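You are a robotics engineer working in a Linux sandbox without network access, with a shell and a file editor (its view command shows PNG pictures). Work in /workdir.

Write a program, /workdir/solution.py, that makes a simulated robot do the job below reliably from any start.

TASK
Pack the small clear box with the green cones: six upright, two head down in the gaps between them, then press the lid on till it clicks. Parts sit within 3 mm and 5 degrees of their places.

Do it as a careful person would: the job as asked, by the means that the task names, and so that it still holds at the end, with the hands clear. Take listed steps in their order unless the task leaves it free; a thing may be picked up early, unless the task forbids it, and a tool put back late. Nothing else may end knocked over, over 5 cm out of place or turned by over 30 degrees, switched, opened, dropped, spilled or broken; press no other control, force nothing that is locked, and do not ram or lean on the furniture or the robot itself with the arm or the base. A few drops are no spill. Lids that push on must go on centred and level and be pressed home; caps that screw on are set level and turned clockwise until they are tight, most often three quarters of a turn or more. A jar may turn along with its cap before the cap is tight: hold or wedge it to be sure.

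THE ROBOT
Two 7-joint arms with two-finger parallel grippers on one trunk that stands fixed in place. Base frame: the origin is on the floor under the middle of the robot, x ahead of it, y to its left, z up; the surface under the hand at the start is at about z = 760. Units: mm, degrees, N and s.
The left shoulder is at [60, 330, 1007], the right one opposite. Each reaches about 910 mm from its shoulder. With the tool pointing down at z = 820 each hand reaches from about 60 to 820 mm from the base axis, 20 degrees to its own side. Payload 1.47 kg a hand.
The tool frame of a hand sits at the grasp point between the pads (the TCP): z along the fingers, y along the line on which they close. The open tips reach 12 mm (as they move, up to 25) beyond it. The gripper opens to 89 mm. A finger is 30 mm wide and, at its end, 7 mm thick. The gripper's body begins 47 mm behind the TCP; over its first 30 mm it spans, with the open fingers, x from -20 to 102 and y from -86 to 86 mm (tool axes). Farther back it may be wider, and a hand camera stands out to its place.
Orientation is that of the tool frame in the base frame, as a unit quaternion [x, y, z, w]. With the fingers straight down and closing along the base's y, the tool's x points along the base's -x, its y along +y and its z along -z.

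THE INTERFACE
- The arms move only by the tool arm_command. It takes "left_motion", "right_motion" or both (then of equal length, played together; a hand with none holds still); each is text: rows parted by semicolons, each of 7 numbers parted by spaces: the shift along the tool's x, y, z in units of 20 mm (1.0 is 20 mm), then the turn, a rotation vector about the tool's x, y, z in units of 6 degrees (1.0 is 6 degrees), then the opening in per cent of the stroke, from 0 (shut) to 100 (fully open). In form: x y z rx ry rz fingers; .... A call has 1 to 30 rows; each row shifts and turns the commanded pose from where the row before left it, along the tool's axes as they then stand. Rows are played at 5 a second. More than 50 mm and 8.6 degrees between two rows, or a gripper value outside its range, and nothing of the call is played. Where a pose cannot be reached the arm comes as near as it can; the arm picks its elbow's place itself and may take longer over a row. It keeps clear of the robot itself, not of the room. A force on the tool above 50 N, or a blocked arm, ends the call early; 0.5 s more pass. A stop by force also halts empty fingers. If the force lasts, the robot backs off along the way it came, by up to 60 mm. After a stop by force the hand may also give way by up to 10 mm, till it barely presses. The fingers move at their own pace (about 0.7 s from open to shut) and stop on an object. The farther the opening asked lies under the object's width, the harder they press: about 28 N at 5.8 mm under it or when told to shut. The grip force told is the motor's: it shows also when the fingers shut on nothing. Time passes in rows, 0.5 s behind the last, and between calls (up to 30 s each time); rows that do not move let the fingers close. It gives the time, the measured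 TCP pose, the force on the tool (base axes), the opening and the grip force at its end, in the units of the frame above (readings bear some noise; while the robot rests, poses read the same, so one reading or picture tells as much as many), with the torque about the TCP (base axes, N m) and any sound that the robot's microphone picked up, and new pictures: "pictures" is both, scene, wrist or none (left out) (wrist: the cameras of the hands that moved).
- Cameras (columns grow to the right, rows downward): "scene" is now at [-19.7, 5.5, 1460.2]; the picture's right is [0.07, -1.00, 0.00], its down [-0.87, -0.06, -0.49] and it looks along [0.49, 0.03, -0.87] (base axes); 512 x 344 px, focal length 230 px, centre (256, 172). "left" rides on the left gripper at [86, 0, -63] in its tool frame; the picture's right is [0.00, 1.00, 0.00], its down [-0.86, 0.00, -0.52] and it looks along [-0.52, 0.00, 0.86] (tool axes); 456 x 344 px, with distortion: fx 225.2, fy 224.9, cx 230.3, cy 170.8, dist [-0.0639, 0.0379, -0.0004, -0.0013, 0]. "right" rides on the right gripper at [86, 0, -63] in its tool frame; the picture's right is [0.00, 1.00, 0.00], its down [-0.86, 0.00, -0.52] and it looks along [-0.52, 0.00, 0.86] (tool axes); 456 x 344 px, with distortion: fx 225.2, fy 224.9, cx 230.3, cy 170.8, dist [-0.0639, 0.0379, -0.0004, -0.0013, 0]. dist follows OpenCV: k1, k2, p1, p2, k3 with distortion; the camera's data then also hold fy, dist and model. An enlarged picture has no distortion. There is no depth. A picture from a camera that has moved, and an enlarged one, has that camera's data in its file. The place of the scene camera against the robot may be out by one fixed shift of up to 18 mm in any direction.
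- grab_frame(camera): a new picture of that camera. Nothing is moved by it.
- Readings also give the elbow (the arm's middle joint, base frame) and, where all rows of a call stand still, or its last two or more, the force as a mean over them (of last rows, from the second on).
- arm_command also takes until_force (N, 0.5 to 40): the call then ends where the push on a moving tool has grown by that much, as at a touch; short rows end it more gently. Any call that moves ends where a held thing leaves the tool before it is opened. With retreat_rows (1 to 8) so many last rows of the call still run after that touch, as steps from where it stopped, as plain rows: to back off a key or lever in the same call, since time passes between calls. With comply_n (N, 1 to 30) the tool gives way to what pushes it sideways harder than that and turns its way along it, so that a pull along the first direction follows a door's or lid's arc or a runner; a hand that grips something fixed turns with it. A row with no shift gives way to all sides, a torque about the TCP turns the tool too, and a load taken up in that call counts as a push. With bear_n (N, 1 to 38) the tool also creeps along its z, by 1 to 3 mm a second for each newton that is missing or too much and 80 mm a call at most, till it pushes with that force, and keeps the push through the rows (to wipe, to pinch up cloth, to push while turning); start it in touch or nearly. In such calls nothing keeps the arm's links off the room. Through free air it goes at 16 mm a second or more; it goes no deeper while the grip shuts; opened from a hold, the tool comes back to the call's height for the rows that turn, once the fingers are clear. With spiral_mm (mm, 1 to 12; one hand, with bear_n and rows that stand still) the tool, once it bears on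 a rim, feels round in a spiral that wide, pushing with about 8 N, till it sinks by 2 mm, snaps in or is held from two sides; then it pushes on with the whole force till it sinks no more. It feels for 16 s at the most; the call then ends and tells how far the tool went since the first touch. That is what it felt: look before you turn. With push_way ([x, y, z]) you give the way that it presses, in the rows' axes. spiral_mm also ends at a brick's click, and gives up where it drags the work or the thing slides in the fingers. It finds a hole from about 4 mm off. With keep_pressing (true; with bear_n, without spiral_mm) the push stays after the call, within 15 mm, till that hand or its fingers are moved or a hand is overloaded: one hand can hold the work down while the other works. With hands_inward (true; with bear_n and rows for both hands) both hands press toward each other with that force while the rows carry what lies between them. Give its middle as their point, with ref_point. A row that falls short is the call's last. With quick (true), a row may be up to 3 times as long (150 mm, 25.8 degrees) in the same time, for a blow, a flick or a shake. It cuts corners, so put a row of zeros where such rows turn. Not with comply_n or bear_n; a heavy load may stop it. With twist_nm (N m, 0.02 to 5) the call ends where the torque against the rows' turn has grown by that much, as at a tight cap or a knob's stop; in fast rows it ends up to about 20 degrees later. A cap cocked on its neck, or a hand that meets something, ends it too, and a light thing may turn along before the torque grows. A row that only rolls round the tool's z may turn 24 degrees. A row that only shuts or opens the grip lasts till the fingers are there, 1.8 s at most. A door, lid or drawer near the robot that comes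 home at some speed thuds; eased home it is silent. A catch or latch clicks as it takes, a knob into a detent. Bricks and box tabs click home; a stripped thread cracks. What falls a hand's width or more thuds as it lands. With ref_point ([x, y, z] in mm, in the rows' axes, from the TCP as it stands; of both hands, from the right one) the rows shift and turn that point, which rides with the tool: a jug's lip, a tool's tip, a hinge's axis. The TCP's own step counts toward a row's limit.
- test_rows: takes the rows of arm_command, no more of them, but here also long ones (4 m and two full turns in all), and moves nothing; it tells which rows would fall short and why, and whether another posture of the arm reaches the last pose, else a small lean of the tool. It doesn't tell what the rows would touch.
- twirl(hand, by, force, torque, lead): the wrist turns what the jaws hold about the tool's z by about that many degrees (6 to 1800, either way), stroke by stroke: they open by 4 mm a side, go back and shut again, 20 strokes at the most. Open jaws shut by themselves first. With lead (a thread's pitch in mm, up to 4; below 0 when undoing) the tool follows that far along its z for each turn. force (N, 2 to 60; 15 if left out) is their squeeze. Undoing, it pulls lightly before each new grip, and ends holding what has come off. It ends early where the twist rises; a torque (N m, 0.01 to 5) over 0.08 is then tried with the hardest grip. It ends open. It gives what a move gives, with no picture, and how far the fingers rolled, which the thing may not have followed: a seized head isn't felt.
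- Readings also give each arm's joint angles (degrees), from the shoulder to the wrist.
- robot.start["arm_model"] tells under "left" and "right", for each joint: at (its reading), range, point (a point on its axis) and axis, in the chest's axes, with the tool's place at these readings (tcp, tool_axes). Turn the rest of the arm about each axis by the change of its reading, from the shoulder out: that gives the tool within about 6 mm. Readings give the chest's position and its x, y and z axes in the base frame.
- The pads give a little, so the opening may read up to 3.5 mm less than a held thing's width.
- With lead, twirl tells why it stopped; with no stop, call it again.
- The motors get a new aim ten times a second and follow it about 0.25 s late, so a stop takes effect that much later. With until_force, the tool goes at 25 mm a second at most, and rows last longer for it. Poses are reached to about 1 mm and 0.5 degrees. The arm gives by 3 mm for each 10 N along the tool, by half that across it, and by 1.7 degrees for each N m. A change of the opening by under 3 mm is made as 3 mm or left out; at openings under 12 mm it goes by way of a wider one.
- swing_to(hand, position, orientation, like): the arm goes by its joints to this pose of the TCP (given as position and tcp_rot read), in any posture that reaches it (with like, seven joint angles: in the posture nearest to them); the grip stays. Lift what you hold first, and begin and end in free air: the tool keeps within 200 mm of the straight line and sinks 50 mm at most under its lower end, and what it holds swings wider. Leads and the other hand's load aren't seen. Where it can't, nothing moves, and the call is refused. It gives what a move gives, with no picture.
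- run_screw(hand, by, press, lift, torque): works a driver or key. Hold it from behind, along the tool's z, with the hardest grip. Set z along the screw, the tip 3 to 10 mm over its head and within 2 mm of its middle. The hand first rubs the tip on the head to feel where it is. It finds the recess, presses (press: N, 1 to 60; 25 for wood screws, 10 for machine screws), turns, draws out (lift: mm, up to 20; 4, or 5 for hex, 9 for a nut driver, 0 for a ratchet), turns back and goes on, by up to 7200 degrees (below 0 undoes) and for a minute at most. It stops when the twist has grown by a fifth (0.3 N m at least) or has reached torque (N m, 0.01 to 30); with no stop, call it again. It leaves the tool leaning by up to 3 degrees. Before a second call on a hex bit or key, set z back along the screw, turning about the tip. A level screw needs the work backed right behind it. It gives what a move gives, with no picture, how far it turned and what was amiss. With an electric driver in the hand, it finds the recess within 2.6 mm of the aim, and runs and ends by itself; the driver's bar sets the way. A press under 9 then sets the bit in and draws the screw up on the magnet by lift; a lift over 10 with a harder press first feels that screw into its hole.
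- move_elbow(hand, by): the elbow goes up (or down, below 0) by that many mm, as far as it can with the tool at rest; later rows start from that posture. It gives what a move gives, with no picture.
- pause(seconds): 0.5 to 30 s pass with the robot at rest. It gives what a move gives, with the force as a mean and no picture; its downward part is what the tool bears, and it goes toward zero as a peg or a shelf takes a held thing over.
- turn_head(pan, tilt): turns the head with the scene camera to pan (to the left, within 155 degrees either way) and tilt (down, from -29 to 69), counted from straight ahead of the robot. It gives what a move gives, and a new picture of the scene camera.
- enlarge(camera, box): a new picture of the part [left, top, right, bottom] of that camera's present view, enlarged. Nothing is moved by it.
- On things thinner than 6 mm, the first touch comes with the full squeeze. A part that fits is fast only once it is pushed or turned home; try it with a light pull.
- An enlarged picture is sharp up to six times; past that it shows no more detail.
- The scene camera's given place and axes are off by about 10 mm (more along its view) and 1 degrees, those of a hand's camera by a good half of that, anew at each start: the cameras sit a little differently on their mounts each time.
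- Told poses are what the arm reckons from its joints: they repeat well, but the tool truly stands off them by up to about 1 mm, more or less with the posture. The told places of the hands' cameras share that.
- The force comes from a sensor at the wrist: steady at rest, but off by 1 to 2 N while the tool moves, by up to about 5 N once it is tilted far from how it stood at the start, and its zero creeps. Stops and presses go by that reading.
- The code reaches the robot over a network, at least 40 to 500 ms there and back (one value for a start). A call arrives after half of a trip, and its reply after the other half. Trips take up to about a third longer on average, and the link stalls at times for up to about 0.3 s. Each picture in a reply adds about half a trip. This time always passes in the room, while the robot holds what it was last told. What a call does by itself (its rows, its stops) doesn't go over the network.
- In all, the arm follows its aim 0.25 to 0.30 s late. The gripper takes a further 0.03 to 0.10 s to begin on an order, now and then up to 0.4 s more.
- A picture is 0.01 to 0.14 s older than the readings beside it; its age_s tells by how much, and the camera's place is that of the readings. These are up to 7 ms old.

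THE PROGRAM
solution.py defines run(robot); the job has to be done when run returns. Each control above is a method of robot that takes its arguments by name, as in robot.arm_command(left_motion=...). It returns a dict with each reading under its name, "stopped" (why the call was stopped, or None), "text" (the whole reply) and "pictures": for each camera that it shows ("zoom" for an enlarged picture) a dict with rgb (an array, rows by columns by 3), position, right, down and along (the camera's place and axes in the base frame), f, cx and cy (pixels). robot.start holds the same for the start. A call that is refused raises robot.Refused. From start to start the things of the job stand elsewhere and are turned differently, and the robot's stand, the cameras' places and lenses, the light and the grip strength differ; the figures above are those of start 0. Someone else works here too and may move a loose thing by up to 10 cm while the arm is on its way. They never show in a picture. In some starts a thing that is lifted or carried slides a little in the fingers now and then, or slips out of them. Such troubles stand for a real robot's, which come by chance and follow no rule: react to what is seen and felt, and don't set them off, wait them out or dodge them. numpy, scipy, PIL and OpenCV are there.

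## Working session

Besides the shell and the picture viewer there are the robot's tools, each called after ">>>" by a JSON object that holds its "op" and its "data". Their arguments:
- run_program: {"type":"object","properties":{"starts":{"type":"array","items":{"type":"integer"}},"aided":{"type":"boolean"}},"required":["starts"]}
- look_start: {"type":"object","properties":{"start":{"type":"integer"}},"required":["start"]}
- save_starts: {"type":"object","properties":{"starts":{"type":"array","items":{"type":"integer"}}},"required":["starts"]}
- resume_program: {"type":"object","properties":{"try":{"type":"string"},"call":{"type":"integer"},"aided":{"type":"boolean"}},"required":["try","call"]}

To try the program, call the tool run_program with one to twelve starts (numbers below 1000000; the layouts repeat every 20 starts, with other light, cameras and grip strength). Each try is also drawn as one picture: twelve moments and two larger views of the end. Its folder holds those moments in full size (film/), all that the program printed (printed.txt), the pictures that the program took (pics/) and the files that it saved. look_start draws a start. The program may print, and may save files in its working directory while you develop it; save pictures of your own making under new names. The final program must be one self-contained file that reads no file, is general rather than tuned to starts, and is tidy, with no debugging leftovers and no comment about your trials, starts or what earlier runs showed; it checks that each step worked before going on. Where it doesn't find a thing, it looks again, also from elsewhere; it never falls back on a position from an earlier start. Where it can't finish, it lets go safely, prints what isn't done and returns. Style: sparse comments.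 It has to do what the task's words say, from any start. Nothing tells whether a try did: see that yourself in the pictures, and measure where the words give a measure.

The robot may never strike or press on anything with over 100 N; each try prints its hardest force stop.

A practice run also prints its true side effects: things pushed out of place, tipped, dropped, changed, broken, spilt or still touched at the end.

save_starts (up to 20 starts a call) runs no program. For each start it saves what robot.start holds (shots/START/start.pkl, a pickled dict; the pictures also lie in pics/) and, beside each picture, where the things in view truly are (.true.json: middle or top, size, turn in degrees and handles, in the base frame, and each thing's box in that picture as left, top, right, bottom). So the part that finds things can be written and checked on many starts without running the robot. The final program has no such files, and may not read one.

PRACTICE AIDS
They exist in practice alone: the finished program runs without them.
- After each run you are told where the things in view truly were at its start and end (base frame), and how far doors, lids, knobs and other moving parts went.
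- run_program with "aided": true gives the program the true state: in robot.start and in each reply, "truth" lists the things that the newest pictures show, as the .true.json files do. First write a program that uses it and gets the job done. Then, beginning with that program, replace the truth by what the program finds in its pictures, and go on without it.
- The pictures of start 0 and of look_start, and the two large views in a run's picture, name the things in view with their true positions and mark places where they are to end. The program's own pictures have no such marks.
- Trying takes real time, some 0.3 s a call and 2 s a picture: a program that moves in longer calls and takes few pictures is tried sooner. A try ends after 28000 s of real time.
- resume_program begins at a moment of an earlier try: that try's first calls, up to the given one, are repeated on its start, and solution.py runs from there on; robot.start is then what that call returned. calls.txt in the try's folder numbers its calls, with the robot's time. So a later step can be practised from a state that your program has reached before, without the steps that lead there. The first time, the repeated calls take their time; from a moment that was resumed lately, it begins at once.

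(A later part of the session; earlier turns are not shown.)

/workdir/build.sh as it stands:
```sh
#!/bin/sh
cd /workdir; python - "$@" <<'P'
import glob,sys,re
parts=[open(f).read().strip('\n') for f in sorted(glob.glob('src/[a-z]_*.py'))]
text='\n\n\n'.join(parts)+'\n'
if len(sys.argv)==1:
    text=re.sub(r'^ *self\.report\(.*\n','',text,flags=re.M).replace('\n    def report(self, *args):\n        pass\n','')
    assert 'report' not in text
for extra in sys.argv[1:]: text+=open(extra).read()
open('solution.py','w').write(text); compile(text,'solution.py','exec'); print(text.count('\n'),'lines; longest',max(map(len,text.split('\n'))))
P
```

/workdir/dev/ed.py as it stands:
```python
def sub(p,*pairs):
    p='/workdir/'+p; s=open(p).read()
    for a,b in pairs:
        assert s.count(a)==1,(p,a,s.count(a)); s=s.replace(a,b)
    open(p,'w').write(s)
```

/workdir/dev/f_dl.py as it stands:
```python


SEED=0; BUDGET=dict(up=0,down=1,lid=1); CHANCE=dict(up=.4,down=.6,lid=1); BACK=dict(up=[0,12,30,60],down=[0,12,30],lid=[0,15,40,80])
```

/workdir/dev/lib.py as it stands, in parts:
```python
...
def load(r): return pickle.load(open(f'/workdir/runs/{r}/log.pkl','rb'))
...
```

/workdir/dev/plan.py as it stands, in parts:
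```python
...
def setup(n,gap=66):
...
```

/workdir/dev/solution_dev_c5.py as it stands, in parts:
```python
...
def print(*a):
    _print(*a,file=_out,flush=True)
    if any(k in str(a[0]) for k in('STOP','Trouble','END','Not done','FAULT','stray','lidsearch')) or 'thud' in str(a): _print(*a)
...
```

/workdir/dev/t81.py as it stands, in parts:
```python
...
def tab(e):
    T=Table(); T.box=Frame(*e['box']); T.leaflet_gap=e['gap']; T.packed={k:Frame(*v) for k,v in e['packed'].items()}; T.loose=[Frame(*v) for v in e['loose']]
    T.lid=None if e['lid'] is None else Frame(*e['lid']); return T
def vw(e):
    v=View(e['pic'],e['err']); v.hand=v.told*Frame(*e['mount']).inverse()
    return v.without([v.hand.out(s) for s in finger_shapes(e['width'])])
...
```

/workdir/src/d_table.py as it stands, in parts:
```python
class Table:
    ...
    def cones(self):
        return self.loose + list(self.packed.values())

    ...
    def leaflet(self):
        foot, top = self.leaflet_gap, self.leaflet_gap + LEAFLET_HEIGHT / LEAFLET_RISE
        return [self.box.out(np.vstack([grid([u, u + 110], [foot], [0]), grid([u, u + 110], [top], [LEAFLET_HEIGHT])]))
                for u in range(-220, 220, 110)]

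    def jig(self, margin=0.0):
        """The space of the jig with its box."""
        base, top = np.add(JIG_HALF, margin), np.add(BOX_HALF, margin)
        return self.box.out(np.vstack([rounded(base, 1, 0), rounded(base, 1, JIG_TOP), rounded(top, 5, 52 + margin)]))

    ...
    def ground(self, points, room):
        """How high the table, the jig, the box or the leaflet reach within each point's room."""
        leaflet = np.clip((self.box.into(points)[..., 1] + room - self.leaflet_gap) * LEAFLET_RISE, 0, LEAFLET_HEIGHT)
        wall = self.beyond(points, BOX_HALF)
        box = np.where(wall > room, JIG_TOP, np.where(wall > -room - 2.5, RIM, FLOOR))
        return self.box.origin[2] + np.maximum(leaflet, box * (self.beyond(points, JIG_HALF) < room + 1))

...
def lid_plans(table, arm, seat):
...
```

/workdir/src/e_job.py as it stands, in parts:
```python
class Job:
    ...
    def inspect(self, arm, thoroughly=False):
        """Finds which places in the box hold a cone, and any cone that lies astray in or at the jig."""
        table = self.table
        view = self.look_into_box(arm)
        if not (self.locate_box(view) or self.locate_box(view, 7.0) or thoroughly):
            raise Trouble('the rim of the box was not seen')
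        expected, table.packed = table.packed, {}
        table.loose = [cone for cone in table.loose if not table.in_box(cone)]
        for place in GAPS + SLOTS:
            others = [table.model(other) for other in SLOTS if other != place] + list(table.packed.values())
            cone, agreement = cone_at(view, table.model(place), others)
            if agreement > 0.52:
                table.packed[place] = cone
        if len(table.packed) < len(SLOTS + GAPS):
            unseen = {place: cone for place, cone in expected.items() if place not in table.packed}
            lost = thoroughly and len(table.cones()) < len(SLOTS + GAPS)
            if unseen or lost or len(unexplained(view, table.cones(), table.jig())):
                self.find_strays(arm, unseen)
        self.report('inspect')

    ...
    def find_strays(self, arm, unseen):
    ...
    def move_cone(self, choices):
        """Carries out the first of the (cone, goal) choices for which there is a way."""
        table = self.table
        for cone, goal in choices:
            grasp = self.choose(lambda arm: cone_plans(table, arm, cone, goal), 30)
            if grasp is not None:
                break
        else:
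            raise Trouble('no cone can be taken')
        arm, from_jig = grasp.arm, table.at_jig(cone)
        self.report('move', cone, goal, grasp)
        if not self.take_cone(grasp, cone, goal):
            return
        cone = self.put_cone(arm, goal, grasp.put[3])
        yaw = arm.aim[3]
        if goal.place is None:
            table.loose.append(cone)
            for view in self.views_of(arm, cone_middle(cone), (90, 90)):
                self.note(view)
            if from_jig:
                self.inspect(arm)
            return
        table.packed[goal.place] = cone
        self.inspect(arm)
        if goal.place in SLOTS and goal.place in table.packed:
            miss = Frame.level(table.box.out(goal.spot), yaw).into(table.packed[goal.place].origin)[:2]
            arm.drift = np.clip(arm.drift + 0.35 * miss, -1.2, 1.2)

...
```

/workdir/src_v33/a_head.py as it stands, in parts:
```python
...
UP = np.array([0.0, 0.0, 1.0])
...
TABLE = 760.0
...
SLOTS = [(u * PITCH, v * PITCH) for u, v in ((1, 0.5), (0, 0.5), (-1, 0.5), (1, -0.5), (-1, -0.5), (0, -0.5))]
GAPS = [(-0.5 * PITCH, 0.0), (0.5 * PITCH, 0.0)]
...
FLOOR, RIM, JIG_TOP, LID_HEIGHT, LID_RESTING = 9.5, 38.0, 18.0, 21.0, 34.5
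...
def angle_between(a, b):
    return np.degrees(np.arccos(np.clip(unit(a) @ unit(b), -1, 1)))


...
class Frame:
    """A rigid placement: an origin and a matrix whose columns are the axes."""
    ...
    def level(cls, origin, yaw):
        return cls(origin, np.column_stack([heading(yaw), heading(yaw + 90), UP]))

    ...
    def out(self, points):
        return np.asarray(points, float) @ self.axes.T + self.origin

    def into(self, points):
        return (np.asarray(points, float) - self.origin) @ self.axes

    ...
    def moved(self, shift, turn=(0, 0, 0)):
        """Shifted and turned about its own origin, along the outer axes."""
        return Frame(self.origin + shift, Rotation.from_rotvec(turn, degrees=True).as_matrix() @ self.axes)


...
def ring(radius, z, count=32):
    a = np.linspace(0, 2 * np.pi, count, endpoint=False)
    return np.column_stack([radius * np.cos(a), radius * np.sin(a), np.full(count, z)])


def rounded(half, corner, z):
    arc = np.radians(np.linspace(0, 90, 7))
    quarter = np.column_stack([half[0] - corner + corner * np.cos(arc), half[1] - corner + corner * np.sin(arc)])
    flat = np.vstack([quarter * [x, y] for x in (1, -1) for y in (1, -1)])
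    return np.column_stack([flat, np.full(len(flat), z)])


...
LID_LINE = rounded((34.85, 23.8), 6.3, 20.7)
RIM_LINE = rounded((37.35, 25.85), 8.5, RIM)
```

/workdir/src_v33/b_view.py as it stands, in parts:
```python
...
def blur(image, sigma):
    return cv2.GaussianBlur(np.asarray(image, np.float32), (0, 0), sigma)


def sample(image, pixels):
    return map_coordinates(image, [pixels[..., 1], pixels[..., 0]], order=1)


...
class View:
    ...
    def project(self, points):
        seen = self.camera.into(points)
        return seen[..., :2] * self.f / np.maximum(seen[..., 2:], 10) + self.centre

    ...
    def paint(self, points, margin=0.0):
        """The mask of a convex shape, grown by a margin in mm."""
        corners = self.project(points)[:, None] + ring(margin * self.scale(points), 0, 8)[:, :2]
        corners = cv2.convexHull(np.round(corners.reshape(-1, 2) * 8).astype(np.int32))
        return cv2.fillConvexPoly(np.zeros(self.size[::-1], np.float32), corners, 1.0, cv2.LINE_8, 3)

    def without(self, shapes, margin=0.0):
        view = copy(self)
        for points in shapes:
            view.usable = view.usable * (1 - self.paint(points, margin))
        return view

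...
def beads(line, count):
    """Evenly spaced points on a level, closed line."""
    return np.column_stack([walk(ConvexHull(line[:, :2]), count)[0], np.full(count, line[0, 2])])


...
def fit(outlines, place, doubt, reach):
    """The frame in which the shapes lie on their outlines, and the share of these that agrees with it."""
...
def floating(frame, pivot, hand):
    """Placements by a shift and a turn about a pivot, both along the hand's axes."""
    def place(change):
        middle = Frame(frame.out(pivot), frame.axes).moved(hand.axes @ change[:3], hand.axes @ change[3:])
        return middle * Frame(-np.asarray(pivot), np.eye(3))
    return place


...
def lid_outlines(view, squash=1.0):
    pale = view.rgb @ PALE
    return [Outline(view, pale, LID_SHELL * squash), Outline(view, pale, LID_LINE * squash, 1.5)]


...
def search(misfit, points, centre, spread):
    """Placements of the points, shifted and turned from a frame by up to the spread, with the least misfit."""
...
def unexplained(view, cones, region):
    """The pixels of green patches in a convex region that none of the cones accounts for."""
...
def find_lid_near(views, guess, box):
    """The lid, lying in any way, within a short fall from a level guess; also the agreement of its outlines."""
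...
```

```bash
cd /workdir && python - <<'P'
import sys; sys.path.insert(0,'dev')
from ed import sub
sub('src/e_job.py',
("""        expected, table.packed = table.packed, {}
""","""        expected = len(SLOTS + GAPS) if thoroughly else len(table.cones())
        former, table.packed = table.packed, {}
"""),
("""            unseen = {place: cone for place, cone in expected.items() if place not in table.packed}
            lost = thoroughly and len(table.cones()) < len(SLOTS + GAPS)
            if unseen or lost or len(unexplained(view, table.cones(), table.jig())):
                self.find_strays(arm, unseen)
""","""            if len(table.cones()) < expected or len(unexplained(view, table.cones(), table.jig())):
                self.find_strays(arm, {place: cone for place, cone in former.items() if place not in table.packed})
"""),
("""        yaw = arm.aim[3]
        if goal.place is None:
            table.loose.append(cone)
""","""        yaw = arm.aim[3]
        table.loose.append(cone)
        if goal.place is None:
"""),
("""        table.packed[goal.place] = cone
        self.inspect(arm)
""","""        self.inspect(arm)
"""))
P
./build.sh dev/f_dl.py dev/faults.py dev/spy.py
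```

```text
1973 lines; longest 303
```

>>> {"op": "run_program", "data": {"starts": [103,108,161,164,167,170], "aided": true}}

```text
start 103: the program ran to its end; ended at 405 s after 265 calls; force stops 0; side effects: none; picture: runs/041_start103/film.png
truly, at the start (base frame, mm): green incense cone middle [244.0, 132.0, 780.0], turned 123.0 degrees; green incense cone middle [251.0, 207.0, 780.0], turned 133.0 degrees; green incense cone middle [304.0, 76.0, 780.0], turned 137.0 degrees; green incense cone middle [300.0, 140.0, 780.0], turned -142.0 degrees; green incense cone middle [430.0, 144.0, 780.0], turned -102.0 degrees; green incense cone middle [369.0, 206.0, 780.0], turned -99.0 degrees; green incense cone middle [297.0, -86.0, 767.0], turned 103.0 degrees; green incense cone middle [351.0, -91.0, 767.0], turned 83.0 degrees; raised clear lid middle [429.0, -130.0, 770.0], turned -59.0 degrees; packing leaflet middle [573.0, 51.0, 893.0], turned -85.0 degrees; small clear box middle [410.0, 38.0, 783.0], turned -85.0 degrees
truly, at the end (base frame, mm): green incense cone middle [396.0, 61.0, 790.0], turned 108.0 degrees; green incense cone middle [397.0, 38.0, 790.0], turned 130.0 degrees; green incense cone middle [421.0, 40.0, 790.0], turned 137.0 degrees; green incense cone middle [418.0, 63.0, 790.0], turned -144.0 degrees; green incense cone middle [420.0, 19.0, 790.0], turned -117.0 degrees; green incense cone middle [399.0, 16.0, 790.0], turned -99.0 degrees; green incense cone middle [409.0, 28.0, 790.0], turned 48.0 degrees; green incense cone middle [409.0, 52.0, 790.0], turned 46.0 degrees; raised clear lid middle [409.0, 39.0, 803.0], turned -86.0 degrees
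FAULT down back 0 at [-10.7  -0.1  97.1] packed 6
Trouble: the held thing left the fingers
FAULT lid back 12 at [14.8  1.  54.9] packed 8
Trouble: the held thing left the fingers
[227 353s p63] lidsearch [ 7.6  6.7 46.2] tilt 25 az -26 0.84 truth-est [-0.1  0.  -0.2] tilt 24 yaw -81.0
END off [0.2 0.6 0.6 0.9 3.  0.8 0.9 1.7] tilt [0, 0, 0, 0, 0, 0, 180, 180] lid [(803, 0)] mine [1.8 0.9 0.  0.9 0.7 1.4 1.3 1.4]

start 108: the program ran to its end; ended at 2345 s after 1118 calls; force stops 0; side effects: none; picture: runs/041_start108/film.png
truly, at the start (base frame, mm): green incense cone middle [534.0, -14.0, 780.0], turned 134.0 degrees; green incense cone middle [540.0, 105.0, 780.0], turned 163.0 degrees; green incense cone middle [567.0, 57.0, 780.0], turned 175.0 degrees; green incense cone middle [537.0, 159.0, 780.0], turned -159.0 degrees; green incense cone middle [585.0, 108.0, 780.0], turned -96.0 degrees; green incense cone middle [637.0, 128.0, 780.0], turned -70.0 degrees; green incense cone middle [584.0, -127.0, 767.0], turned 113.0 degrees; green incense cone middle [637.0, -122.0, 767.0], turned 93.0 degrees; raised clear lid middle [715.0, -96.0, 770.0], turned -63.0 degrees; small clear box middle [672.0, 15.0, 783.0], turned -75.0 degrees
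truly, at the end (base frame, mm): green incense cone middle [539.0, 91.0, 780.0], turned 159.0 degrees; green incense cone middle [654.0, 37.0, 790.0], turned 165.0 degrees; green incense cone middle [695.0, -6.0, 792.0], turned 164.0 degrees; green incense cone middle [661.0, 3.0, 791.0], turned -133.0 degrees; green incense cone middle [564.0, -13.0, 801.0], turned -75.0 degrees; green incense cone middle [591.0, -119.0, 780.0], turned -107.0 degrees; green incense cone middle [679.0, 6.0, 780.0], turned -29.0 degrees; green incense cone middle [669.0, 31.0, 778.0], turned 2.0 degrees; raised clear lid middle [567.0, -11.0, 770.0], turned -75.0 degrees
FAULT down back 7 at [16.  -9.9 96.7] packed 7
Trouble: the held thing left the fingers
FAULT lid back 50 at [50.8  5.5 56.3] packed 8
Trouble: the held thing left the fingers
[267 506s p71] lidsearch [31.5 -3.4 42.8] tilt 26 az -114 0.93 truth-est [-0.1 -1.8 -0.5] tilt 25 yaw -67.0
Trouble: the lid would not go on
[320 600s p86] stray [-25.5   0.4  26.1] tilt 169 az -39 truth-est [-0.3 -6.5  3.4] tilt 151 yaw 82.0
Trouble: the fingers met something on their way down
Trouble: the cone met something on its way down
Trouble: the fingers met something on their way down
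[549 1101s p154] stray [26.3 14.8 29.5] tilt 0 az 0 truth-est [-1.7 -1.   0.6] tilt 3 yaw 168.0
Trouble: the cone met something on its way down
Trouble: the fingers met something on their way down
Trouble: the cone met something on its way down
Trouble: the cone met something on its way down
Trouble: the cone met something on its way down
Trouble: the cone met something on its way down
Trouble: the cone met something on its way down
Not done: 5 cone(s) to go in upright; 2 cone(s) to go in head down; the lid is not shut
END off [129.9   3.    5.7  11.5 102.5 135.5   2.3   3.3] tilt [0, 2, 11, 6, 0, 0, 99, 99] lid [(770, 0)] mine [1.5]

start 161: the program ran to its end; ended at 491 s after 295 calls; force stops 0; side effects: none; picture: runs/041_start161/film.png
truly, at the start (base frame, mm): green incense cone middle [426.0, 41.0, 780.0], turned 175.0 degrees; green incense cone middle [391.0, 71.0, 780.0], turned 163.0 degrees; green incense cone middle [443.0, -25.0, 780.0], turned -171.0 degrees; green incense cone middle [393.0, -15.0, 780.0], turned -113.0 degrees; green incense cone middle [501.0, 138.0, 780.0], turned -86.0 degrees; green incense cone middle [473.0, 17.0, 780.0], turned -45.0 degrees; green incense cone middle [602.0, -100.0, 767.0], turned 154.0 degrees; green incense cone middle [639.0, -61.0, 767.0], turned 134.0 degrees; raised clear lid middle [706.0, 1.0, 770.0], turned -28.0 degrees; packing leaflet middle [668.0, 211.0, 893.0], turned -36.0 degrees; small clear box middle [574.0, 65.0, 783.0], turned -34.0 degrees
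truly, at the end (base frame, mm): green incense cone middle [562.0, 89.0, 790.0], turned 176.0 degrees; green incense cone middle [547.0, 69.0, 790.0], turned 165.0 degrees; green incense cone middle [586.0, 44.0, 790.0], turned 145.0 degrees; green incense cone middle [568.0, 57.0, 790.0], turned -113.0 degrees; green incense cone middle [599.0, 63.0, 790.0], turned -101.0 degrees; green incense cone middle [581.0, 75.0, 790.0], turned -30.0 degrees; green incense cone middle [583.0, 60.0, 790.0], turned 71.0 degrees; green incense cone middle [564.0, 73.0, 790.0], turned 3.0 degrees; raised clear lid middle [574.0, 66.0, 803.0], turned -34.0 degrees
FAULT down back 11 at [-5.8 -4.2 96.1] packed 6
Trouble: the held thing left the fingers
FAULT lid back 14 at [14.4  1.5 54.7] packed 8
Trouble: the held thing left the fingers
[256 430s p70] lidsearch [ 8.8  7.8 46.1] tilt 21 az 24 0.95 truth-est [-0.6 -1.   0.1] tilt 21 yaw -33.0
END off [0.9 1.5 0.7 0.7 0.6 0.8 0.7 0.7] tilt [0, 0, 0, 0, 0, 0, 180, 180] lid [(803, 0)] mine [0.7 1.6 1.4 0.9 1.5 0.4 1.1 0.7]

start 164: the program ran to its end; ended at 577 s after 402 calls; force stops 0; side effects: none; picture: runs/041_start164/film.png
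truly, at the start (base frame, mm): green incense cone middle [379.0, 37.0, 780.0], turned 86.0 degrees; green incense cone middle [411.0, 97.0, 780.0], turned 126.0 degrees; green incense cone middle [472.0, 20.0, 780.0], turned 157.0 degrees; green incense cone middle [460.0, 117.0, 780.0], turned -165.0 degrees; green incense cone middle [562.0, 135.0, 780.0], turned -137.0 degrees; green incense cone middle [463.0, 201.0, 780.0], turned -95.0 degrees; green incense cone middle [446.0, -94.0, 767.0], turned 108.0 degrees; green incense cone middle [500.0, -94.0, 767.0], turned 88.0 degrees; raised clear lid middle [570.0, -105.0, 770.0], turned -79.0 degrees; small clear box middle [547.0, 40.0, 783.0], turned -80.0 degrees; packing leaflet middle [708.0, 68.0, 893.0], turned -80.0 degrees
truly, at the end (base frame, mm): green incense cone middle [538.0, 16.0, 790.0], turned 116.0 degrees; green incense cone middle [553.0, 64.0, 790.0], turned 126.0 degrees; green incense cone middle [560.0, 20.0, 790.0], turned 158.0 degrees; green incense cone middle [545.0, 52.0, 790.0], turned -81.0 degrees; green incense cone middle [557.0, 42.0, 790.0], turned -121.0 degrees; green incense cone middle [532.0, 61.0, 790.0], turned -95.0 degrees; green incense cone middle [547.0, 28.0, 790.0], turned 39.0 degrees; green incense cone middle [534.0, 38.0, 790.0], turned -81.0 degrees; raised clear lid middle [546.0, 40.0, 803.0], turned -80.0 degrees
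   [83 118s] STOP stopped in row 4 (left hand): the held thing left the tool; the comman
Trouble: the held thing left the fingers
[109 147s p36] stray [-67.8 -34.1   8.1] tilt 99 az -23 truth-est [-1.2  0.5 -0.7] tilt 100 yaw -94.0
FAULT down back 10 at [ 17.3 -13.8  96.7] packed 7
Trouble: the held thing left the fingers
FAULT lid back 14 at [14.3  0.7 55.4] packed 8
Trouble: the held thing left the fingers
[361 521s p98] lidsearch [ 9.7 -6.8 45.8] tilt 21 az -136 0.91 truth-est [ 0.4 -0.2  1. ] tilt 21 yaw -83.0
END off [0.9 0.7 1.5 1.2 0.3 1.4 1.2 0.7] tilt [0, 0, 0, 180, 0, 0, 180, 0] lid [(803, 0)] mine [0.9 0.3 0.2 1.4 1.8 0.9 1.  0.7]

start 167: the program ran to its end; ended at 1270 s after 936 calls; force stops 0; side effects: none; picture: runs/041_start167/film.png
truly, at the start (base frame, mm): green incense cone middle [343.0, 18.0, 780.0], turned 95.0 degrees; green incense cone middle [325.0, 67.0, 780.0], turned 120.0 degrees; green incense cone middle [308.0, 134.0, 780.0], turned 172.0 degrees; green incense cone middle [373.0, 126.0, 780.0], turned -145.0 degrees; green incense cone middle [424.0, 107.0, 780.0], turned -129.0 degrees; green incense cone middle [455.0, 161.0, 780.0], turned -68.0 degrees; green incense cone middle [293.0, -99.0, 767.0], turned 97.0 degrees; green incense cone middle [346.0, -109.0, 767.0], turned 77.0 degrees; raised clear lid middle [427.0, -131.0, 770.0], turned -99.0 degrees; packing leaflet middle [580.0, 12.0, 893.0], turned -91.0 degrees; small clear box middle [417.0, 14.0, 783.0], turned -91.0 degrees; short incense cone middle [667.0, -432.0, 832.0], turned 96.0 degrees; short incense cone middle [679.0, -430.0, 821.0], turned 168.0 degrees; short incense cone middle [708.0, -413.0, 819.0], turned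 86.0 degrees; short incense cone middle [706.0, -437.0, 815.0], turned -123.0 degrees
truly, at the end (base frame, mm): green incense cone middle [429.0, -8.0, 790.0], turned 94.0 degrees; green incense cone middle [429.0, 37.0, 790.0], turned 119.0 degrees; green incense cone middle [407.0, 16.0, 790.0], turned 176.0 degrees; green incense cone middle [406.0, -10.0, 790.0], turned -66.0 degrees; green incense cone middle [430.0, 13.0, 790.0], turned -53.0 degrees; green incense cone middle [406.0, 38.0, 790.0], turned -114.0 degrees; green incense cone middle [416.0, 2.0, 790.0], turned 27.0 degrees; green incense cone middle [418.0, 26.0, 790.0], turned 41.0 degrees; raised clear lid middle [419.0, -52.0, 795.0], turned -110.0 degrees
FAULT lid back 65 at [65.3  6.6 56.5] packed 8
Trouble: the held thing left the fingers
[220 308s p58] lidsearch [ 9.6 36.7 25. ] tilt 64 az 63 0.17 truth-est [-30.8 -46.2  14.3] tilt 36 yaw -118.0
FAULT down back 12 at [ 10.7 -14.2  95.8] packed 7
Trouble: the held thing left the fingers
[337 480s p92] lidsearch [-10.7  36.8  18.5] tilt 18 az -136 0.20 truth-est [-34.6 -74.3  18.7] tilt 46 yaw -114.0
[352 493s p97] stray [ 11.3 -16.9  29.5] tilt 180 az 0 truth-est [ 0.2 -0.   1.6] tilt 179 yaw 28.0
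Trouble: the lid was not found
[420 590s p117] lidsearch [ 0.3 45.  -3.2] tilt 42 az -114 0.15 truth-est [-43.2 -64.1  39.3] tilt 43 yaw -110.0
Trouble: the lid was not found
[473 660s p135] lidsearch [-11.2  40.6   4.5] tilt 42 az -124 0.19 truth-est [-39.2 -75.4  31.6] tilt 43 yaw -110.0
Trouble: the lid was not found
[526 729s p153] lidsearch [-2.5 38.  13.4] tilt 16 az 113 0.14 truth-est [-36.2 -67.   22.7] tilt 43 yaw -110.0
Trouble: the lid was not found
[579 798s p171] lidsearch [17.3 29.2 35.8] tilt 63 az 72 0.19 truth-est [-26.7 -47.5   0.4] tilt 43 yaw -110.0
Trouble: the lid was not found
[632 867s p189] lidsearch [-6.6 40.  10.5] tilt 48 az -107 0.18 truth-est [-38.3 -70.9  25.5] tilt 43 yaw -110.0
Trouble: the lid was not found
[685 936s p207] lidsearch [-20.5  42.8   1.7] tilt 28 az 114 0.18 truth-est [-41.7 -85.   34.4] tilt 43 yaw -110.0
Trouble: the lid was not found
[738 1006s p225] lidsearch [-1.9 38.1 13.7] tilt 16 az 110 0.15 truth-est [-36.3 -66.4  22.4] tilt 43 yaw -110.0
Trouble: the lid was not found
[791 1075s p243] lidsearch [-1.6 43.8 -3.5] tilt 35 az -117 0.16 truth-est [-42.1 -65.6  39.7] tilt 43 yaw -110.0
Trouble: the lid was not found
[844 1145s p261] lidsearch [-3.3 38.5  9.2] tilt 30 az -149 0.21 truth-est [-36.7 -67.8  26.9] tilt 43 yaw -110.0
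Trouble: the lid was not found
[897 1214s p279] lidsearch [-3.5 44.8 -4.9] tilt 27 az -133 0.18 truth-est [-43.1 -68.   40.9] tilt 43 yaw -110.0
Trouble: the lid was not found
Not done: the lid is not shut
END off [2.1 0.9 2.4 1.6 1.4 1.1 0.7 1. ] tilt [0, 0, 0, 0, 0, 0, 180, 180] lid [(795, 43)] mine [1.3 1.7 0.3 1.9 0.6 2.  0.6 1.1]

start 170: the program ran to its end; ended at 480 s after 332 calls; force stops 0; side effects: none; picture: runs/041_start170/film.png
truly, at the start (base frame, mm): green incense cone middle [479.0, 22.0, 780.0], turned 64.0 degrees; green incense cone middle [401.0, 144.0, 780.0], turned 141.0 degrees; green incense cone middle [458.0, 139.0, 780.0], turned 151.0 degrees; green incense cone middle [399.0, 90.0, 780.0], turned 180.0 degrees; green incense cone middle [505.0, 137.0, 780.0], turned -139.0 degrees; green incense cone middle [593.0, 152.0, 780.0], turned -101.0 degrees; green incense cone middle [462.0, -87.0, 767.0], turned 109.0 degrees; green incense cone middle [516.0, -86.0, 767.0], turned 89.0 degrees; raised clear lid middle [619.0, -120.0, 770.0], turned -61.0 degrees; small clear box middle [560.0, 49.0, 783.0], turned -79.0 degrees; packing leaflet middle [742.0, 85.0, 893.0], turned -80.0 degrees
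truly, at the end (base frame, mm): green incense cone middle [576.0, 29.0, 790.0], turned 65.0 degrees; green incense cone middle [549.0, 45.0, 790.0], turned 135.0 degrees; green incense cone middle [553.0, 25.0, 790.0], turned 162.0 degrees; green incense cone middle [545.0, 70.0, 790.0], turned -180.0 degrees; green incense cone middle [572.0, 50.0, 790.0], turned -49.0 degrees; green incense cone middle [567.0, 72.0, 790.0], turned -101.0 degrees; green incense cone middle [561.0, 37.0, 790.0], turned 55.0 degrees; green incense cone middle [557.0, 60.0, 790.0], turned 71.0 degrees; raised clear lid middle [560.0, 48.0, 803.0], turned -79.0 degrees
FAULT down back 24 at [ 13.1 -15.3  96. ] packed 6
Trouble: the held thing left the fingers
[187 268s p52] stray [ 11.3 -16.1  29.5] tilt 180 az 0 truth-est [-1.4 -1.5  1.3] tilt 177 yaw 71.0
FAULT lid back 12 at [12.8  2.  54.9] packed 8
Trouble: the held thing left the fingers
[292 427s p76] lidsearch [10.5  8.8 45.4] tilt 21 az -24 0.92 truth-est [-0.4 -0.8  1.3] tilt 21 yaw -80.0
END off [1.4 0.9 1.8 1.8 0.7 0.8 1.2 1.1] tilt [0, 0, 0, 0, 0, 0, 180, 180] lid [(803, 0)] mine [0.8 1.8 1.3 0.8 1.2 1.2 0.9 0.8]
```

```bash
cd /workdir && sed -n '/FAULT down/,$p' runs/041_start108/report.txt | head -60 | cut -c1-200; cd dev; cat show.py | head -20; python - <<'P'
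from lib import *
L=load('041_start108')
print([(k,L[k]['label']) for k in range(66,90)])
ims=[cv2.resize(L[k]['pic']['rgb'],(456,344)) for k in (69,70,72,73,74,82)]
cv2.imwrite('o.png',np.vstack([np.hstack(ims[:3]),np.hstack(ims[3:])])[...,::-1])
box=Frame(*L[70]['box'])
for k in (70,72,73,74):
    print(k,[(np.round(box.into(t['centre'])).tolist(),t['tilt']) for t in L[k]['truth'] if 'green' in t['name'] or 'lid' in t['name']])
P
```

```text
FAULT down back 7 at [16.  -9.9 96.7] packed 7
Trouble: the held thing left the fingers
[196 374s p52] inspect 0.2,-0.1 -0.1,0.3 1.4,0.4 0.6,-0.0 -1.2,1.0 1.0,-0.4 0.2,0.8 - loose 1 drift [-1.2  0.3]
[197 374s p52] move [ 77.6 -50.6   7. ] tilt 99 -> [   0. -110.    0.] None left [0.4 0. ] [-0.5  0. ] w 14.4/26.6 cost 4.4
[205 394s p54] load w15.2/25N moved [-0.3 -0.1 -0. ] lean -0.4 ag 0.75 truth-est [ 1.7 -0.2  0.5] tilt 99 est 99
[207 397s p55] load w15.2/25N moved [-0.  -0.1  0. ] lean 0.1 ag 0.88 truth-est [ 1.3 -0.5  0. ] tilt 99 est 98
[210 404s p55] put False [ 0.6 -0.2 -0.2  0.   0.3  0.2] fall 0.0 pose left [-0.5  0.3]
[216 411s p56] move [  -2.4 -109.1    7.3] tilt 99 -> [11.5  0.   9.5] 0.0 left [ -0.2 -20. ] [-0.5 60.9] w 20.8/33.8 cost 12.2
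[224 426s p58] load w21.2/24N moved [-0.  -0.1 -0.1] lean 0.4 ag 0.95 truth-est [ 0.9 -0.5  0.5] tilt 100 est 99
[226 431s p59] load w21.2/25N moved [ 0.1 -0.   0. ] lean -0.0 ag 0.04 truth-est [ 1.1 -0.8 -0.3] tilt 180 est 179
[229 437s p59] put False [ 0.1  0.7  0.6 -0.   0.1 -0.2] fall 19.3 pose left [-0.5 60.6]
[234 446s p60] inspect 0.2,-0.1 -0.1,0.3 1.3,0.5 0.5,0.1 -1.1,1.0 0.5,-0.7 0.1,0.8 -1.6,0.1 loose 0 drift [-1.2  0.3]
[243 464s p62] load w45.5/8N moved [ 0.8 -0.1 -0.1] lean -0.1 ag 0.99 truth-est [0.3 2.1 1.3] tilt 0 est 1
FAULT lid back 50 at [50.8  5.5 56.3] packed 8
Trouble: the held thing left the fingers
[267 506s p71] lidsearch [31.5 -3.4 42.8] tilt 26 az -114 0.93 truth-est [-0.1 -1.8 -0.5] tilt 25 yaw -67.0
[275 523s p72] load w67.2/4N moved [-0.5  1.3  0. ] lean -2.7 ag 0.65 truth-est [ 1.1 -1.3 -1. ] tilt 26 est 25
[277 526s p73] load w74.3/23N moved [ 0.2 -0.  -1.6] lean 0.6 ag 0.87 truth-est [ 0.6 -0.8 -0.5] tilt 1 est 1
[279 530s p73] put None [ 0.1 -0.   7.2 -0.3  0.1  0.1] fall 0.0 pose left [13.8 22.1]
[282 534s p74] load w74.3/23N moved [0.3 0.  0.2] lean -2.7 ag 0.86 truth-est [-0.1 -0.9 -0.4] tilt 2 est 3
[284 537s p74] put None [ 0.5 -0.6  7.7 -0.1 -0.  -0.1] fall 0.0 pose left [13.6 24.7]
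[287 540s p75] load w74.3/23N moved [ 0.2 -0.1  0.1] lean -1.8 ag 0.87 truth-est [ 1.  -1.  -0.6] tilt 1 est 2
[289 544s p75] put None [ 0.2 -0.7  7.5  0.3 -0.2 -0.2] fall 0.0 pose left [14.1 26.3]
Trouble: the lid would not go on
[320 600s p86] stray [-25.5   0.4  26.1] tilt 169 az -39 truth-est [-0.3 -6.5  3.4] tilt 151 yaw 82.0
[320 600s p86] stray None
[320 600s p86] inspect 1.6,1.0 -2.1,1.6 -1.4,2.1 1.7,-0.9 - - - - loose 0 drift [-1.2  0.3]
[373 725s p101] move [-2.1 13.1 29.5] tilt 0 -> [ 0.  11.2  9.5] 180.0 left [104.7 -27. ] [104.7 -27. ] w 9.8/22.8 cost 4.2
Trouble: the fingers met something on their way down
[404 784s p112] stray None
[404 784s p112] inspect 1.6,1.1 -2.2,1.5 -1.0,3.1 1.6,-1.0 - - - - loose 0 drift [-1.2  0.3]
[436 864s p120] move [-2.2 13.  29.5] tilt 0 -> [ 0.  11.2  9.5] 180.0 left [29.7 18. ] [14.7 18. ] w 9.8/14.3 cost 5.2
[443 881s p121] load w9.9/25N moved [-1.6 -1.3 -0.6] lean 1.4 ag 0.57 truth-est [ 0.5 -0.4 -1.1] tilt 7 est 3
[445 884s p122] load w9.9/25N moved [-1.7 -1.2 -0.6] lean 1.5 ag 0.37 truth-est [ 0.6 -0.6 -1.3] tilt 7 est 3
[447 889s p122] put True [ 0.3 -0.3 26.7  0.2 -0.  -0.2] fall 0.0 pose left [14.8 18.2]
[450 892s p123] load w9.7/25N moved [-1.8  0.1 -0.4] lean 1.7 ag 0.49 truth-est [ 0.2 -0.7 -1.5] tilt 6 est 2
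[452 898s p123] put True [ 1.  -0.4 25.3  0.2 -0.  -0.2] fall 0.0 pose left [14.8 18.2]
Trouble: the cone met something on its way down
[456 904s p124] load w9.7/25N moved [-1.7  0.3 -1. ] lean 1.1 ag 0.83 truth-est [ 0.9 -0.2 -0.4] tilt 6 est 2
[459 912s p124] put True [-0.6 -0.5  1.2  0.1 -0.  -0. ] fall 0.0 pose left [14.8 17.2]
[486 959s p135] stray None
[486 959s p135] stray None
[486 959s p135] inspect - - - - - -2.1,-1.2 - - loose 1 drift [-1.2  0.3]
[518 1043s p143] move [ -2.1 -12.7  29.5] tilt 0 -> [  0.  -11.2   9.5] 180.0 left [14.9  0. ] [14.9  0. ] w 10.5/23.5 cost 0.0
Trouble: the fingers met something on their way down
[549 1101s p154] stray [26.3 14.8 29.5] tilt 0 az 0 truth-est [-1.7 -1.   0.6] tilt 3 yaw 168.0
[549 1101s p154] stray None
[549 1101s p154] inspect - - -1.6,1.3 - - -1.3,-0.7 - - loose 2 drift [-1.2  0.3]
[581 1194s p162] move [26.3 14.8 29.5] tilt 0 -> [22.4 11.2  9.5] 180.0 left [14.5 10. ] [14.5 10. ] w 10.5/23.5 cost 0.7
[588 1211s p163] load w10.3/25N moved [-0.3  0.2 -0.1] lean 0.6 ag 0.78 truth-est [ 1.2 -1.3 -1.3] tilt 3 est 1
[590 1214s p164] load w10.3/25N moved [ 0.1 -0.1 -0.1] lean 0.2 ag 0.77 truth-est [ 1.4 -0.9 -1.1] tilt 3 est 2
[592 1218s p164] put True [ 0.5  0.3 15.5 -0.2 -0.   0.1] fall 0.0 pose left [14.3  9. ]
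[595 1222s p165] load w10.3/25N moved [-0.4 -0.5 -0.1] lean 0.8 ag 0.76 truth-est [ 1.2 -0.4 -1. ] tilt 1 est 1
[598 1228s p165] put False [-0.3  0.1  0.1 -0.2 -0.   0.1] fall 0.0 pose left [14.3  8.2]
[615 1254s p170] stray None
[615 1254s p170] stray None
[615 1254s p170] inspect -0.2,-0.2 - - 1.9,-1.6 - -1.2,-0.9 - - loose 1 drift [-1.2  0.3]
[616 1254s p170] move [ 24.9 -13.1  29.5] tilt 0 -> [ 22.4 -11.2   9.5] 180.0 left [59.5  0. ] [44.5  0. ] w 10.5/23.5 cost 3.0
[623 1290s p171] load w10.8/25N moved [-0.5 -0.3 -0.4] lean -0.2 ag 0.41 truth-est [ 0.6  0.  -0.5] tilt 1 est 0
[625 1293s p172] load w10.8/25N moved [-0.  -0.3 -0. ] lean 0.0 ag 0.08 truth-est [ 1.   0.  -0.2] tilt 1 est 0
import pickle,sys,cv2,numpy as np
def sheet(imgs,labels,cols,out,cell=(456,347)):
    rows=(len(imgs)+cols-1)//cols; W,H=cell; M=np.zeros((rows*H,cols*W,3),np.uint8)
    for k,(im,l) in enumerate(zip(imgs,labels)):
        sc=min(W/im.shape[1],H/im.shape[0]); im=cv2.resize(im,None,fx=sc,fy=sc,interpolation=cv2.INTER_AREA if sc<1 else cv2.INTER_CUBIC)[:H,:W]
        y,x=k//cols*H,k%cols*W; M[y:y+im.shape[0],x:x+im.shape[1]]=im; cv2.putText(M,str(l),(x+3,y+13),0,.45,(255,255,0),1)
    cv2.imwrite(out,M[...,::-1])
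if __name__=='__main__':
    L=pickle.load(open(sys.argv[1]+'/log.pkl','rb')); labs=sys.argv[3:]
    sel=[(k,e) for k,e in enumerate(L) if e['label'] in labs or str(k) in labs]
    sheet([e['pic']['rgb'] for k,e in sel],[f"{k} {e['label']} {e['pic']['rgb'].shape[:2]} f{e['pic']['f']:.0f}" for k,e in sel],int(sys.argv[2]),'/workdir/pics/m.png')
[(66, 'survey'), (67, 'survey'), (68, 'survey'), (69, 'find_lid'), (70, 'find_lid'), (71, 'find_lid'), (72, 'lift'), (73, 'put_lid'), (74, 'put_lid'), (75, 'put_lid'), (76, 'survey'), (77, 'survey'), (78, 'survey'), (79, 'survey'), (80, 'survey'), (81, 'survey'), (82, 'inspect'), (83, 'find_strays'), (84, 'find_strays'), (85, 'find_strays'), (86, 'find_strays'), (87, 'sweep'), (88, 'sweep'), (89, 'sweep')]
70 [([26.0, -12.0, 30.0], 0), ([-25.0, -18.0, 32.0], 14), ([25.0, 11.0, 30.0], 0), ([-11.0, -17.0, 33.0], 27), ([-22.0, 13.0, 30.0], 0), ([-1.0, 12.0, 30.0], 0), ([6.0, -2.0, 28.0], 143), ([-19.0, -3.0, 29.0], 151), ([33.0, -4.0, 42.0], 25)]
72 [([25.0, -12.0, 30.0], 0), ([-25.0, -17.0, 32.0], 12), ([25.0, 13.0, 30.0], 0), ([-7.0, -17.0, 32.0], 22), ([-22.0, 13.0, 30.0], 0), ([-2.0, 12.0, 30.0], 0), ([6.0, -1.0, 28.0], 141), ([-20.0, -2.0, 29.0], 151), ([31.0, -4.0, 92.0], 26)]
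73 [([25.0, -12.0, 30.0], 0), ([-25.0, -17.0, 32.0], 12), ([25.0, 13.0, 30.0], 0), ([-7.0, -17.0, 32.0], 22), ([-22.0, 13.0, 30.0], 0), ([-2.0, 12.0, 30.0], 0), ([6.0, -1.0, 28.0], 141), ([-20.0, -2.0, 29.0], 151), ([1.0, -2.0, 62.0], 1)]
74 [([25.0, -12.0, 30.0], 0), ([-25.0, -17.0, 32.0], 12), ([25.0, 13.0, 30.0], 0), ([-7.0, -17.0, 32.0], 21), ([-22.0, 13.0, 30.0], 0), ([-2.0, 13.0, 30.0], 0), ([6.0, -1.0, 28.0], 141), ([-20.0, -2.0, 29.0], 151), ([0.0, 0.0, 60.0], 2)]
```

View /workdir/dev/o.png

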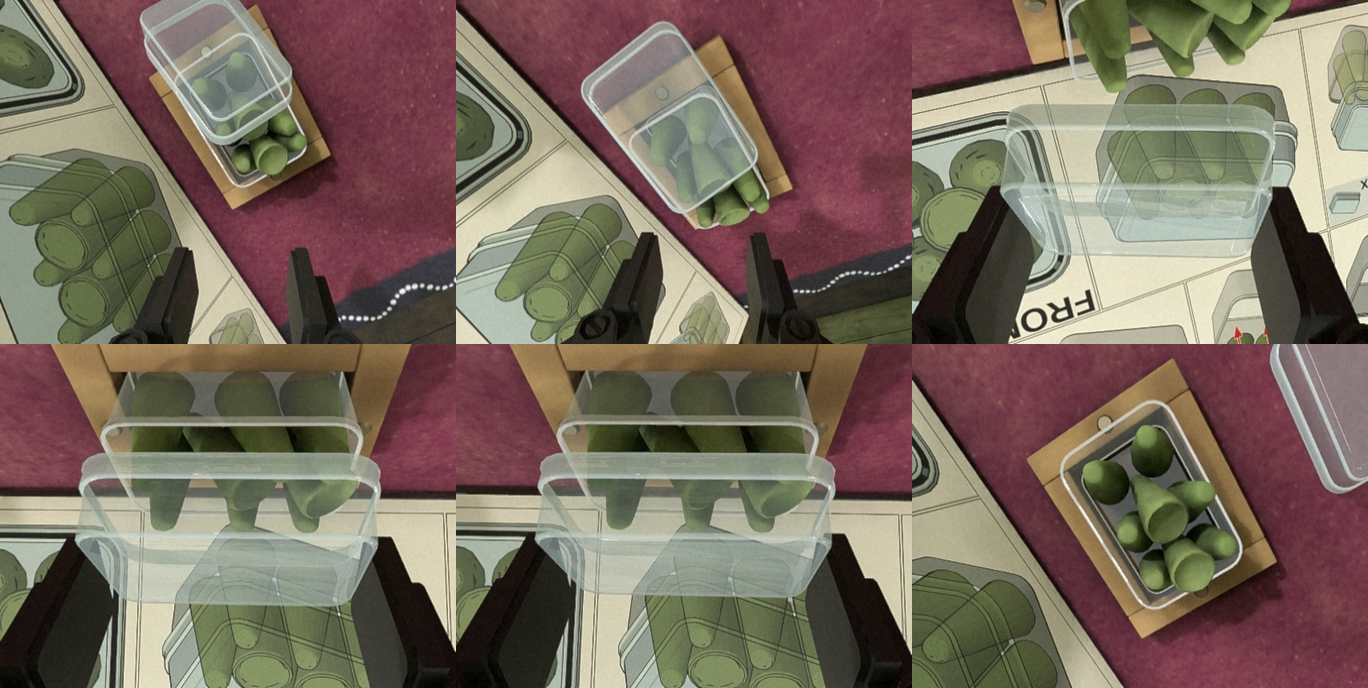

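```bash
cd /workdir/dev && cat > t82.py <<'P'
from t81 import *
L=load('041_start167')
for k in (58,117):
    T=tab(L[k]); views=[vw(L[i]) for i in range(k-2,k+1)]; tr=Frame(*L[k]['trace']); print('trace',T.box.into(tr.origin))
    tl=[t for t in L[k]['truth'] if 'lid' in t['name']][0]
    for sh in [np.zeros(3),*ring(50,0,4)]:
        t=time.time()
        g=Frame.level([*tr.origin[:2],TABLE+22],tr.yaw); g=g.moved(T.box.axes@sh)
        lid,ag=find_lid_near(views,g,T.box); print(sh,'%.2f'%ag,lid.out(UP*10.5)-tl['centre'],round(angle_between(lid.z,UP)),'%.1fs'%(time.time()-t))
    T.lid=max((find_lid_near(views,Frame.level([*tr.origin[:2],TABLE+22],tr.yaw).moved(T.box.axes@sh),T.box) for sh in ring(50,0,4)[:1]),key=lambda x:x[1])[0]
    _,arms=setup(7)
    for a in arms:
        pl=sorted(lid_plans(T,a,T.box.moved(UP*LID_RESTING)),key=lambda p:p.cost); print([(round(p.cost,1),p.pick[3:],round(p.width)) for p in pl[:3]])
ims=[cv2.resize(L[k]['pic']['rgb'],(456,344)) for k in (56,57,58,115,116,117)]
cv2.imwrite('o.png',np.vstack([np.hstack(ims[:3]),np.hstack(ims[3:])])[...,::-1])
P
python t82.py
```

```text
trace [ 0.55 -0.19 50.51]
[0. 0. 0.] 0.17 [ 30.75  46.25 -14.29] 64 0.9s
[50.  0.  0.] 0.43 [ 6.04 13.25  6.84] 36 0.9s
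[ 0. 50.  0.] 0.27 [ 63.78  73.88 -34.34] 70 0.9s
[-50.   0.   0.] 0.32 [ 60.26  76.69 -21.92] 66 0.9s
[ -0. -50.   0.] 0.30 [ -5.27  60.57 -38.69] 34 0.9s
[(np.float64(0.5), array([60.88, 27.67, 24.05]), 53), (np.float64(0.9), array([240.88, -27.67, -24.05]), 53), (np.float64(1.0), array([65.95, 16.63, 22.13]), 53)]
[(np.float64(0.5), array([-119.12,  -27.67,  -24.05]), 53), (np.float64(0.5), array([-299.12,   27.67,   24.05]), 53), (np.float64(1.0), array([-114.05,  -16.63,  -22.13]), 53)]
trace [ 0.53 -0.1  50.41]
[0. 0. 0.] 0.15 [ 43.2   64.05 -39.33] 42 0.9s
[50.  0.  0.] 0.15 [ 36.94  49.34 -17.29] 23 0.9s
[ 0. 50.  0.] 0.21 [ 43.77  67.09 -39.73] 36 0.9s
[-50.   0.   0.] 0.16 [ 42.75  68.19 -40.89] 21 0.9s
[ -0. -50.   0.] 0.41 [ -1.73  65.94 -35.44] 3 0.8s
[]
[]
```

View /workdir/dev/o.png

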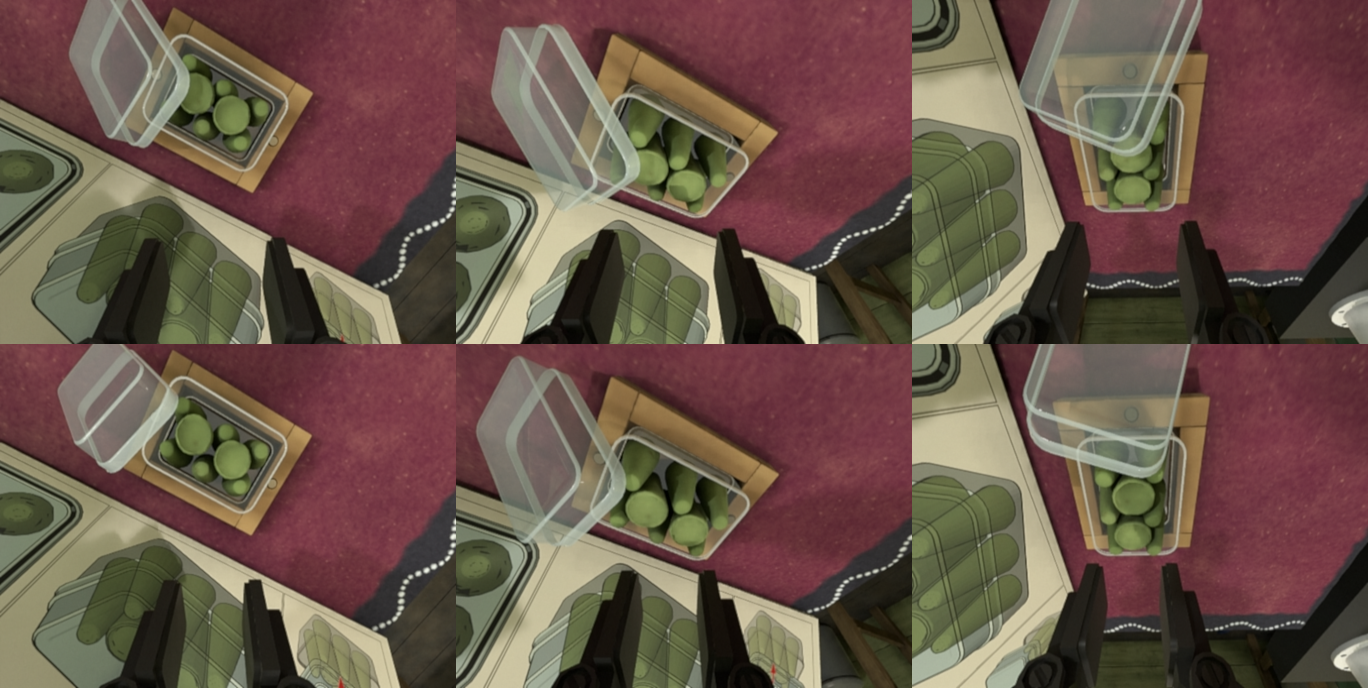

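```bash
cd /workdir/dev && cat > t83.py <<'P'
from t81 import *
def near2(views, guess, box, T, mask=True, spread=(35,35,22,45,45,35)):
    ridges = []
    for view in views:
        scale = view.scale(box.origin)
        rim = view.paint(box.out(RIM_LINE), 2.5) - view.paint(box.out(RIM_LINE * [0.93, 0.9, 1]))
        us=view.usable*(0.4+0.6*view.without(T.leaflet(),3).usable) if mask else view.usable
        ridges.append(view.ridges(scale, 1.2) * (1 - 0.8 * blur(rim, scale)) * us)
    lines = np.vstack([beads(LID_LINE, 28), beads(rounded((39.2, 28.0), 10.5, 1.5), 28)])
    def misfit(points):
        clear=(points[...,2]-T.ground(points,0.0)).min(1)
        return 0.1*np.maximum(np.abs(clear-2)-6,0)-sum(sample(ridge, view.project(points)).mean(1) for view, ridge in zip(views, ridges))
    outlines = [outline for view in views for outline in lid_outlines(view)]
    fits = [fit(outlines, floating(lid, UP * 10, box), [2, 2, 2, 4, 4, 4], 3.5)
            for lid in search(misfit, lines, guess, spread)]
    return max(fits, key=lambda item: item[1])
cases=[]
for f in sorted(glob.glob('/workdir/runs/*/log.pkl')):
    r=f.split('/')[-2]
    if not os.path.exists(f.replace('log.pkl','report.txt')): continue
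    ks=[int(l.split('] ')[0].split('p')[-1]) for l in open(f.replace('log.pkl','report.txt')) if 'lidsearch' in l and 'truth-est' in l]
    cases+=[(r,k) for k in ks[:(3 if '167' in r else 1)]]
def one(c):
    r,k=c; L=load(r)
    try:
        T=tab(L[k]); views=[vw(L[i]) for i in range(k-2,k+1)]; tr=Frame(*L[k]['trace'])
    except Exception as e: return f'{r} skip {e}'
    tl=[t for t in L[k]['truth'] if 'lid' in t['name']][0]; g=Frame.level([*tr.origin[:2],TABLE+22],tr.yaw)
    out=f"{r} {k} {np.round(T.box.into(tl['centre']))} t{tl['tilt']} trace {np.round(T.box.into(tr.origin))[:2]}"
    say=lambda x:' %.2f/%.0f'%(x[1],np.linalg.norm(x[0].out(UP*10.5)-tl['centre']))
    out+=' | old'+say(find_lid_near(views,g,T.box))+' | new'
    for sh in [np.zeros(3),*ring(50,0,4)]: out+=say(near2(views,g.moved(T.box.axes@sh),T.box,T))
    return out
with Pool(2) as p: print('\n'.join(p.map(one,cases)))
P
time python t83.py
```

```text
022_start18 94 [156.  38.  86.] t30 trace [155.  38.] | old 0.28/78 | new 0.32/62 0.30/62 0.25/59 0.18/71 0.28/65
026_start103 64 [ 8.  7. 46.] t23 trace [2. 2.] | old 0.80/0 | new 0.80/0 0.80/0 0.78/0 0.49/13 0.41/13
026_start110 71 [ 51. -13.  38.] t36 trace [ 0. -0.] | old 0.81/1 | new 0.81/1 0.80/1 0.35/8 0.24/65 0.81/1
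026_start113 58 [ 0. -1. 45.] t0 trace [-0. -0.] | old 0.86/1 | new 0.86/1 0.86/1 0.86/1 0.34/12 0.38/4
036_start103 64 [ 8.  8. 46.] t23 trace [ 0. -0.] | old 0.84/1 | new 0.84/1 0.84/1 0.84/1 0.84/1 0.84/1
036_start109 82 [20.  8. 45.] t25 trace [-0.  1.] | old 0.97/1 | new 0.96/1 0.97/1 0.97/1 0.51/4 0.97/1
041_start103 63 [ 8.  7. 46.] t24 trace [2. 3.] | old 0.84/0 | new 0.84/0 0.84/0 0.65/1 0.52/1 0.84/0
041_start108 71 [33. -4. 42.] t25 trace [-0. -0.] | old 0.93/2 | new 0.94/2 0.93/2 0.93/2 0.32/53 0.93/2
041_start161 70 [ 9.  7. 46.] t21 trace [-0. -0.] | old 0.95/1 | new 0.95/1 0.95/1 0.95/1 0.95/1 0.95/1
041_start164 98 [10. -6. 47.] t21 trace [-0.  0.] | old 0.91/1 | new 0.91/1 0.91/1 0.91/1 0.91/1 0.91/1
041_start167 58 [57.  7. 39.] t36 trace [ 1. -0.] | old 0.17/57 | new 0.89/2 0.88/2 0.89/2 0.25/71 0.28/51
041_start167 92 [65.  4. 37.] t46 trace [ 0. -0.] | old 0.20/84 | new 0.25/59 0.87/1 0.23/59 0.26/75 0.21/53
041_start167 117 [66.  4. 36.] t43 trace [ 1. -0.] | old 0.15/87 | new 0.31/74 0.90/1 0.28/74 0.32/75 0.28/72
041_start170 76 [11.  8. 47.] t21 trace [ 0. -0.] | old 0.92/2 | new 0.92/2 0.93/2 0.93/2 0.92/2 0.48/6
real	0m58.367s
user	1m33.062s
sys	0m8.297s
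```

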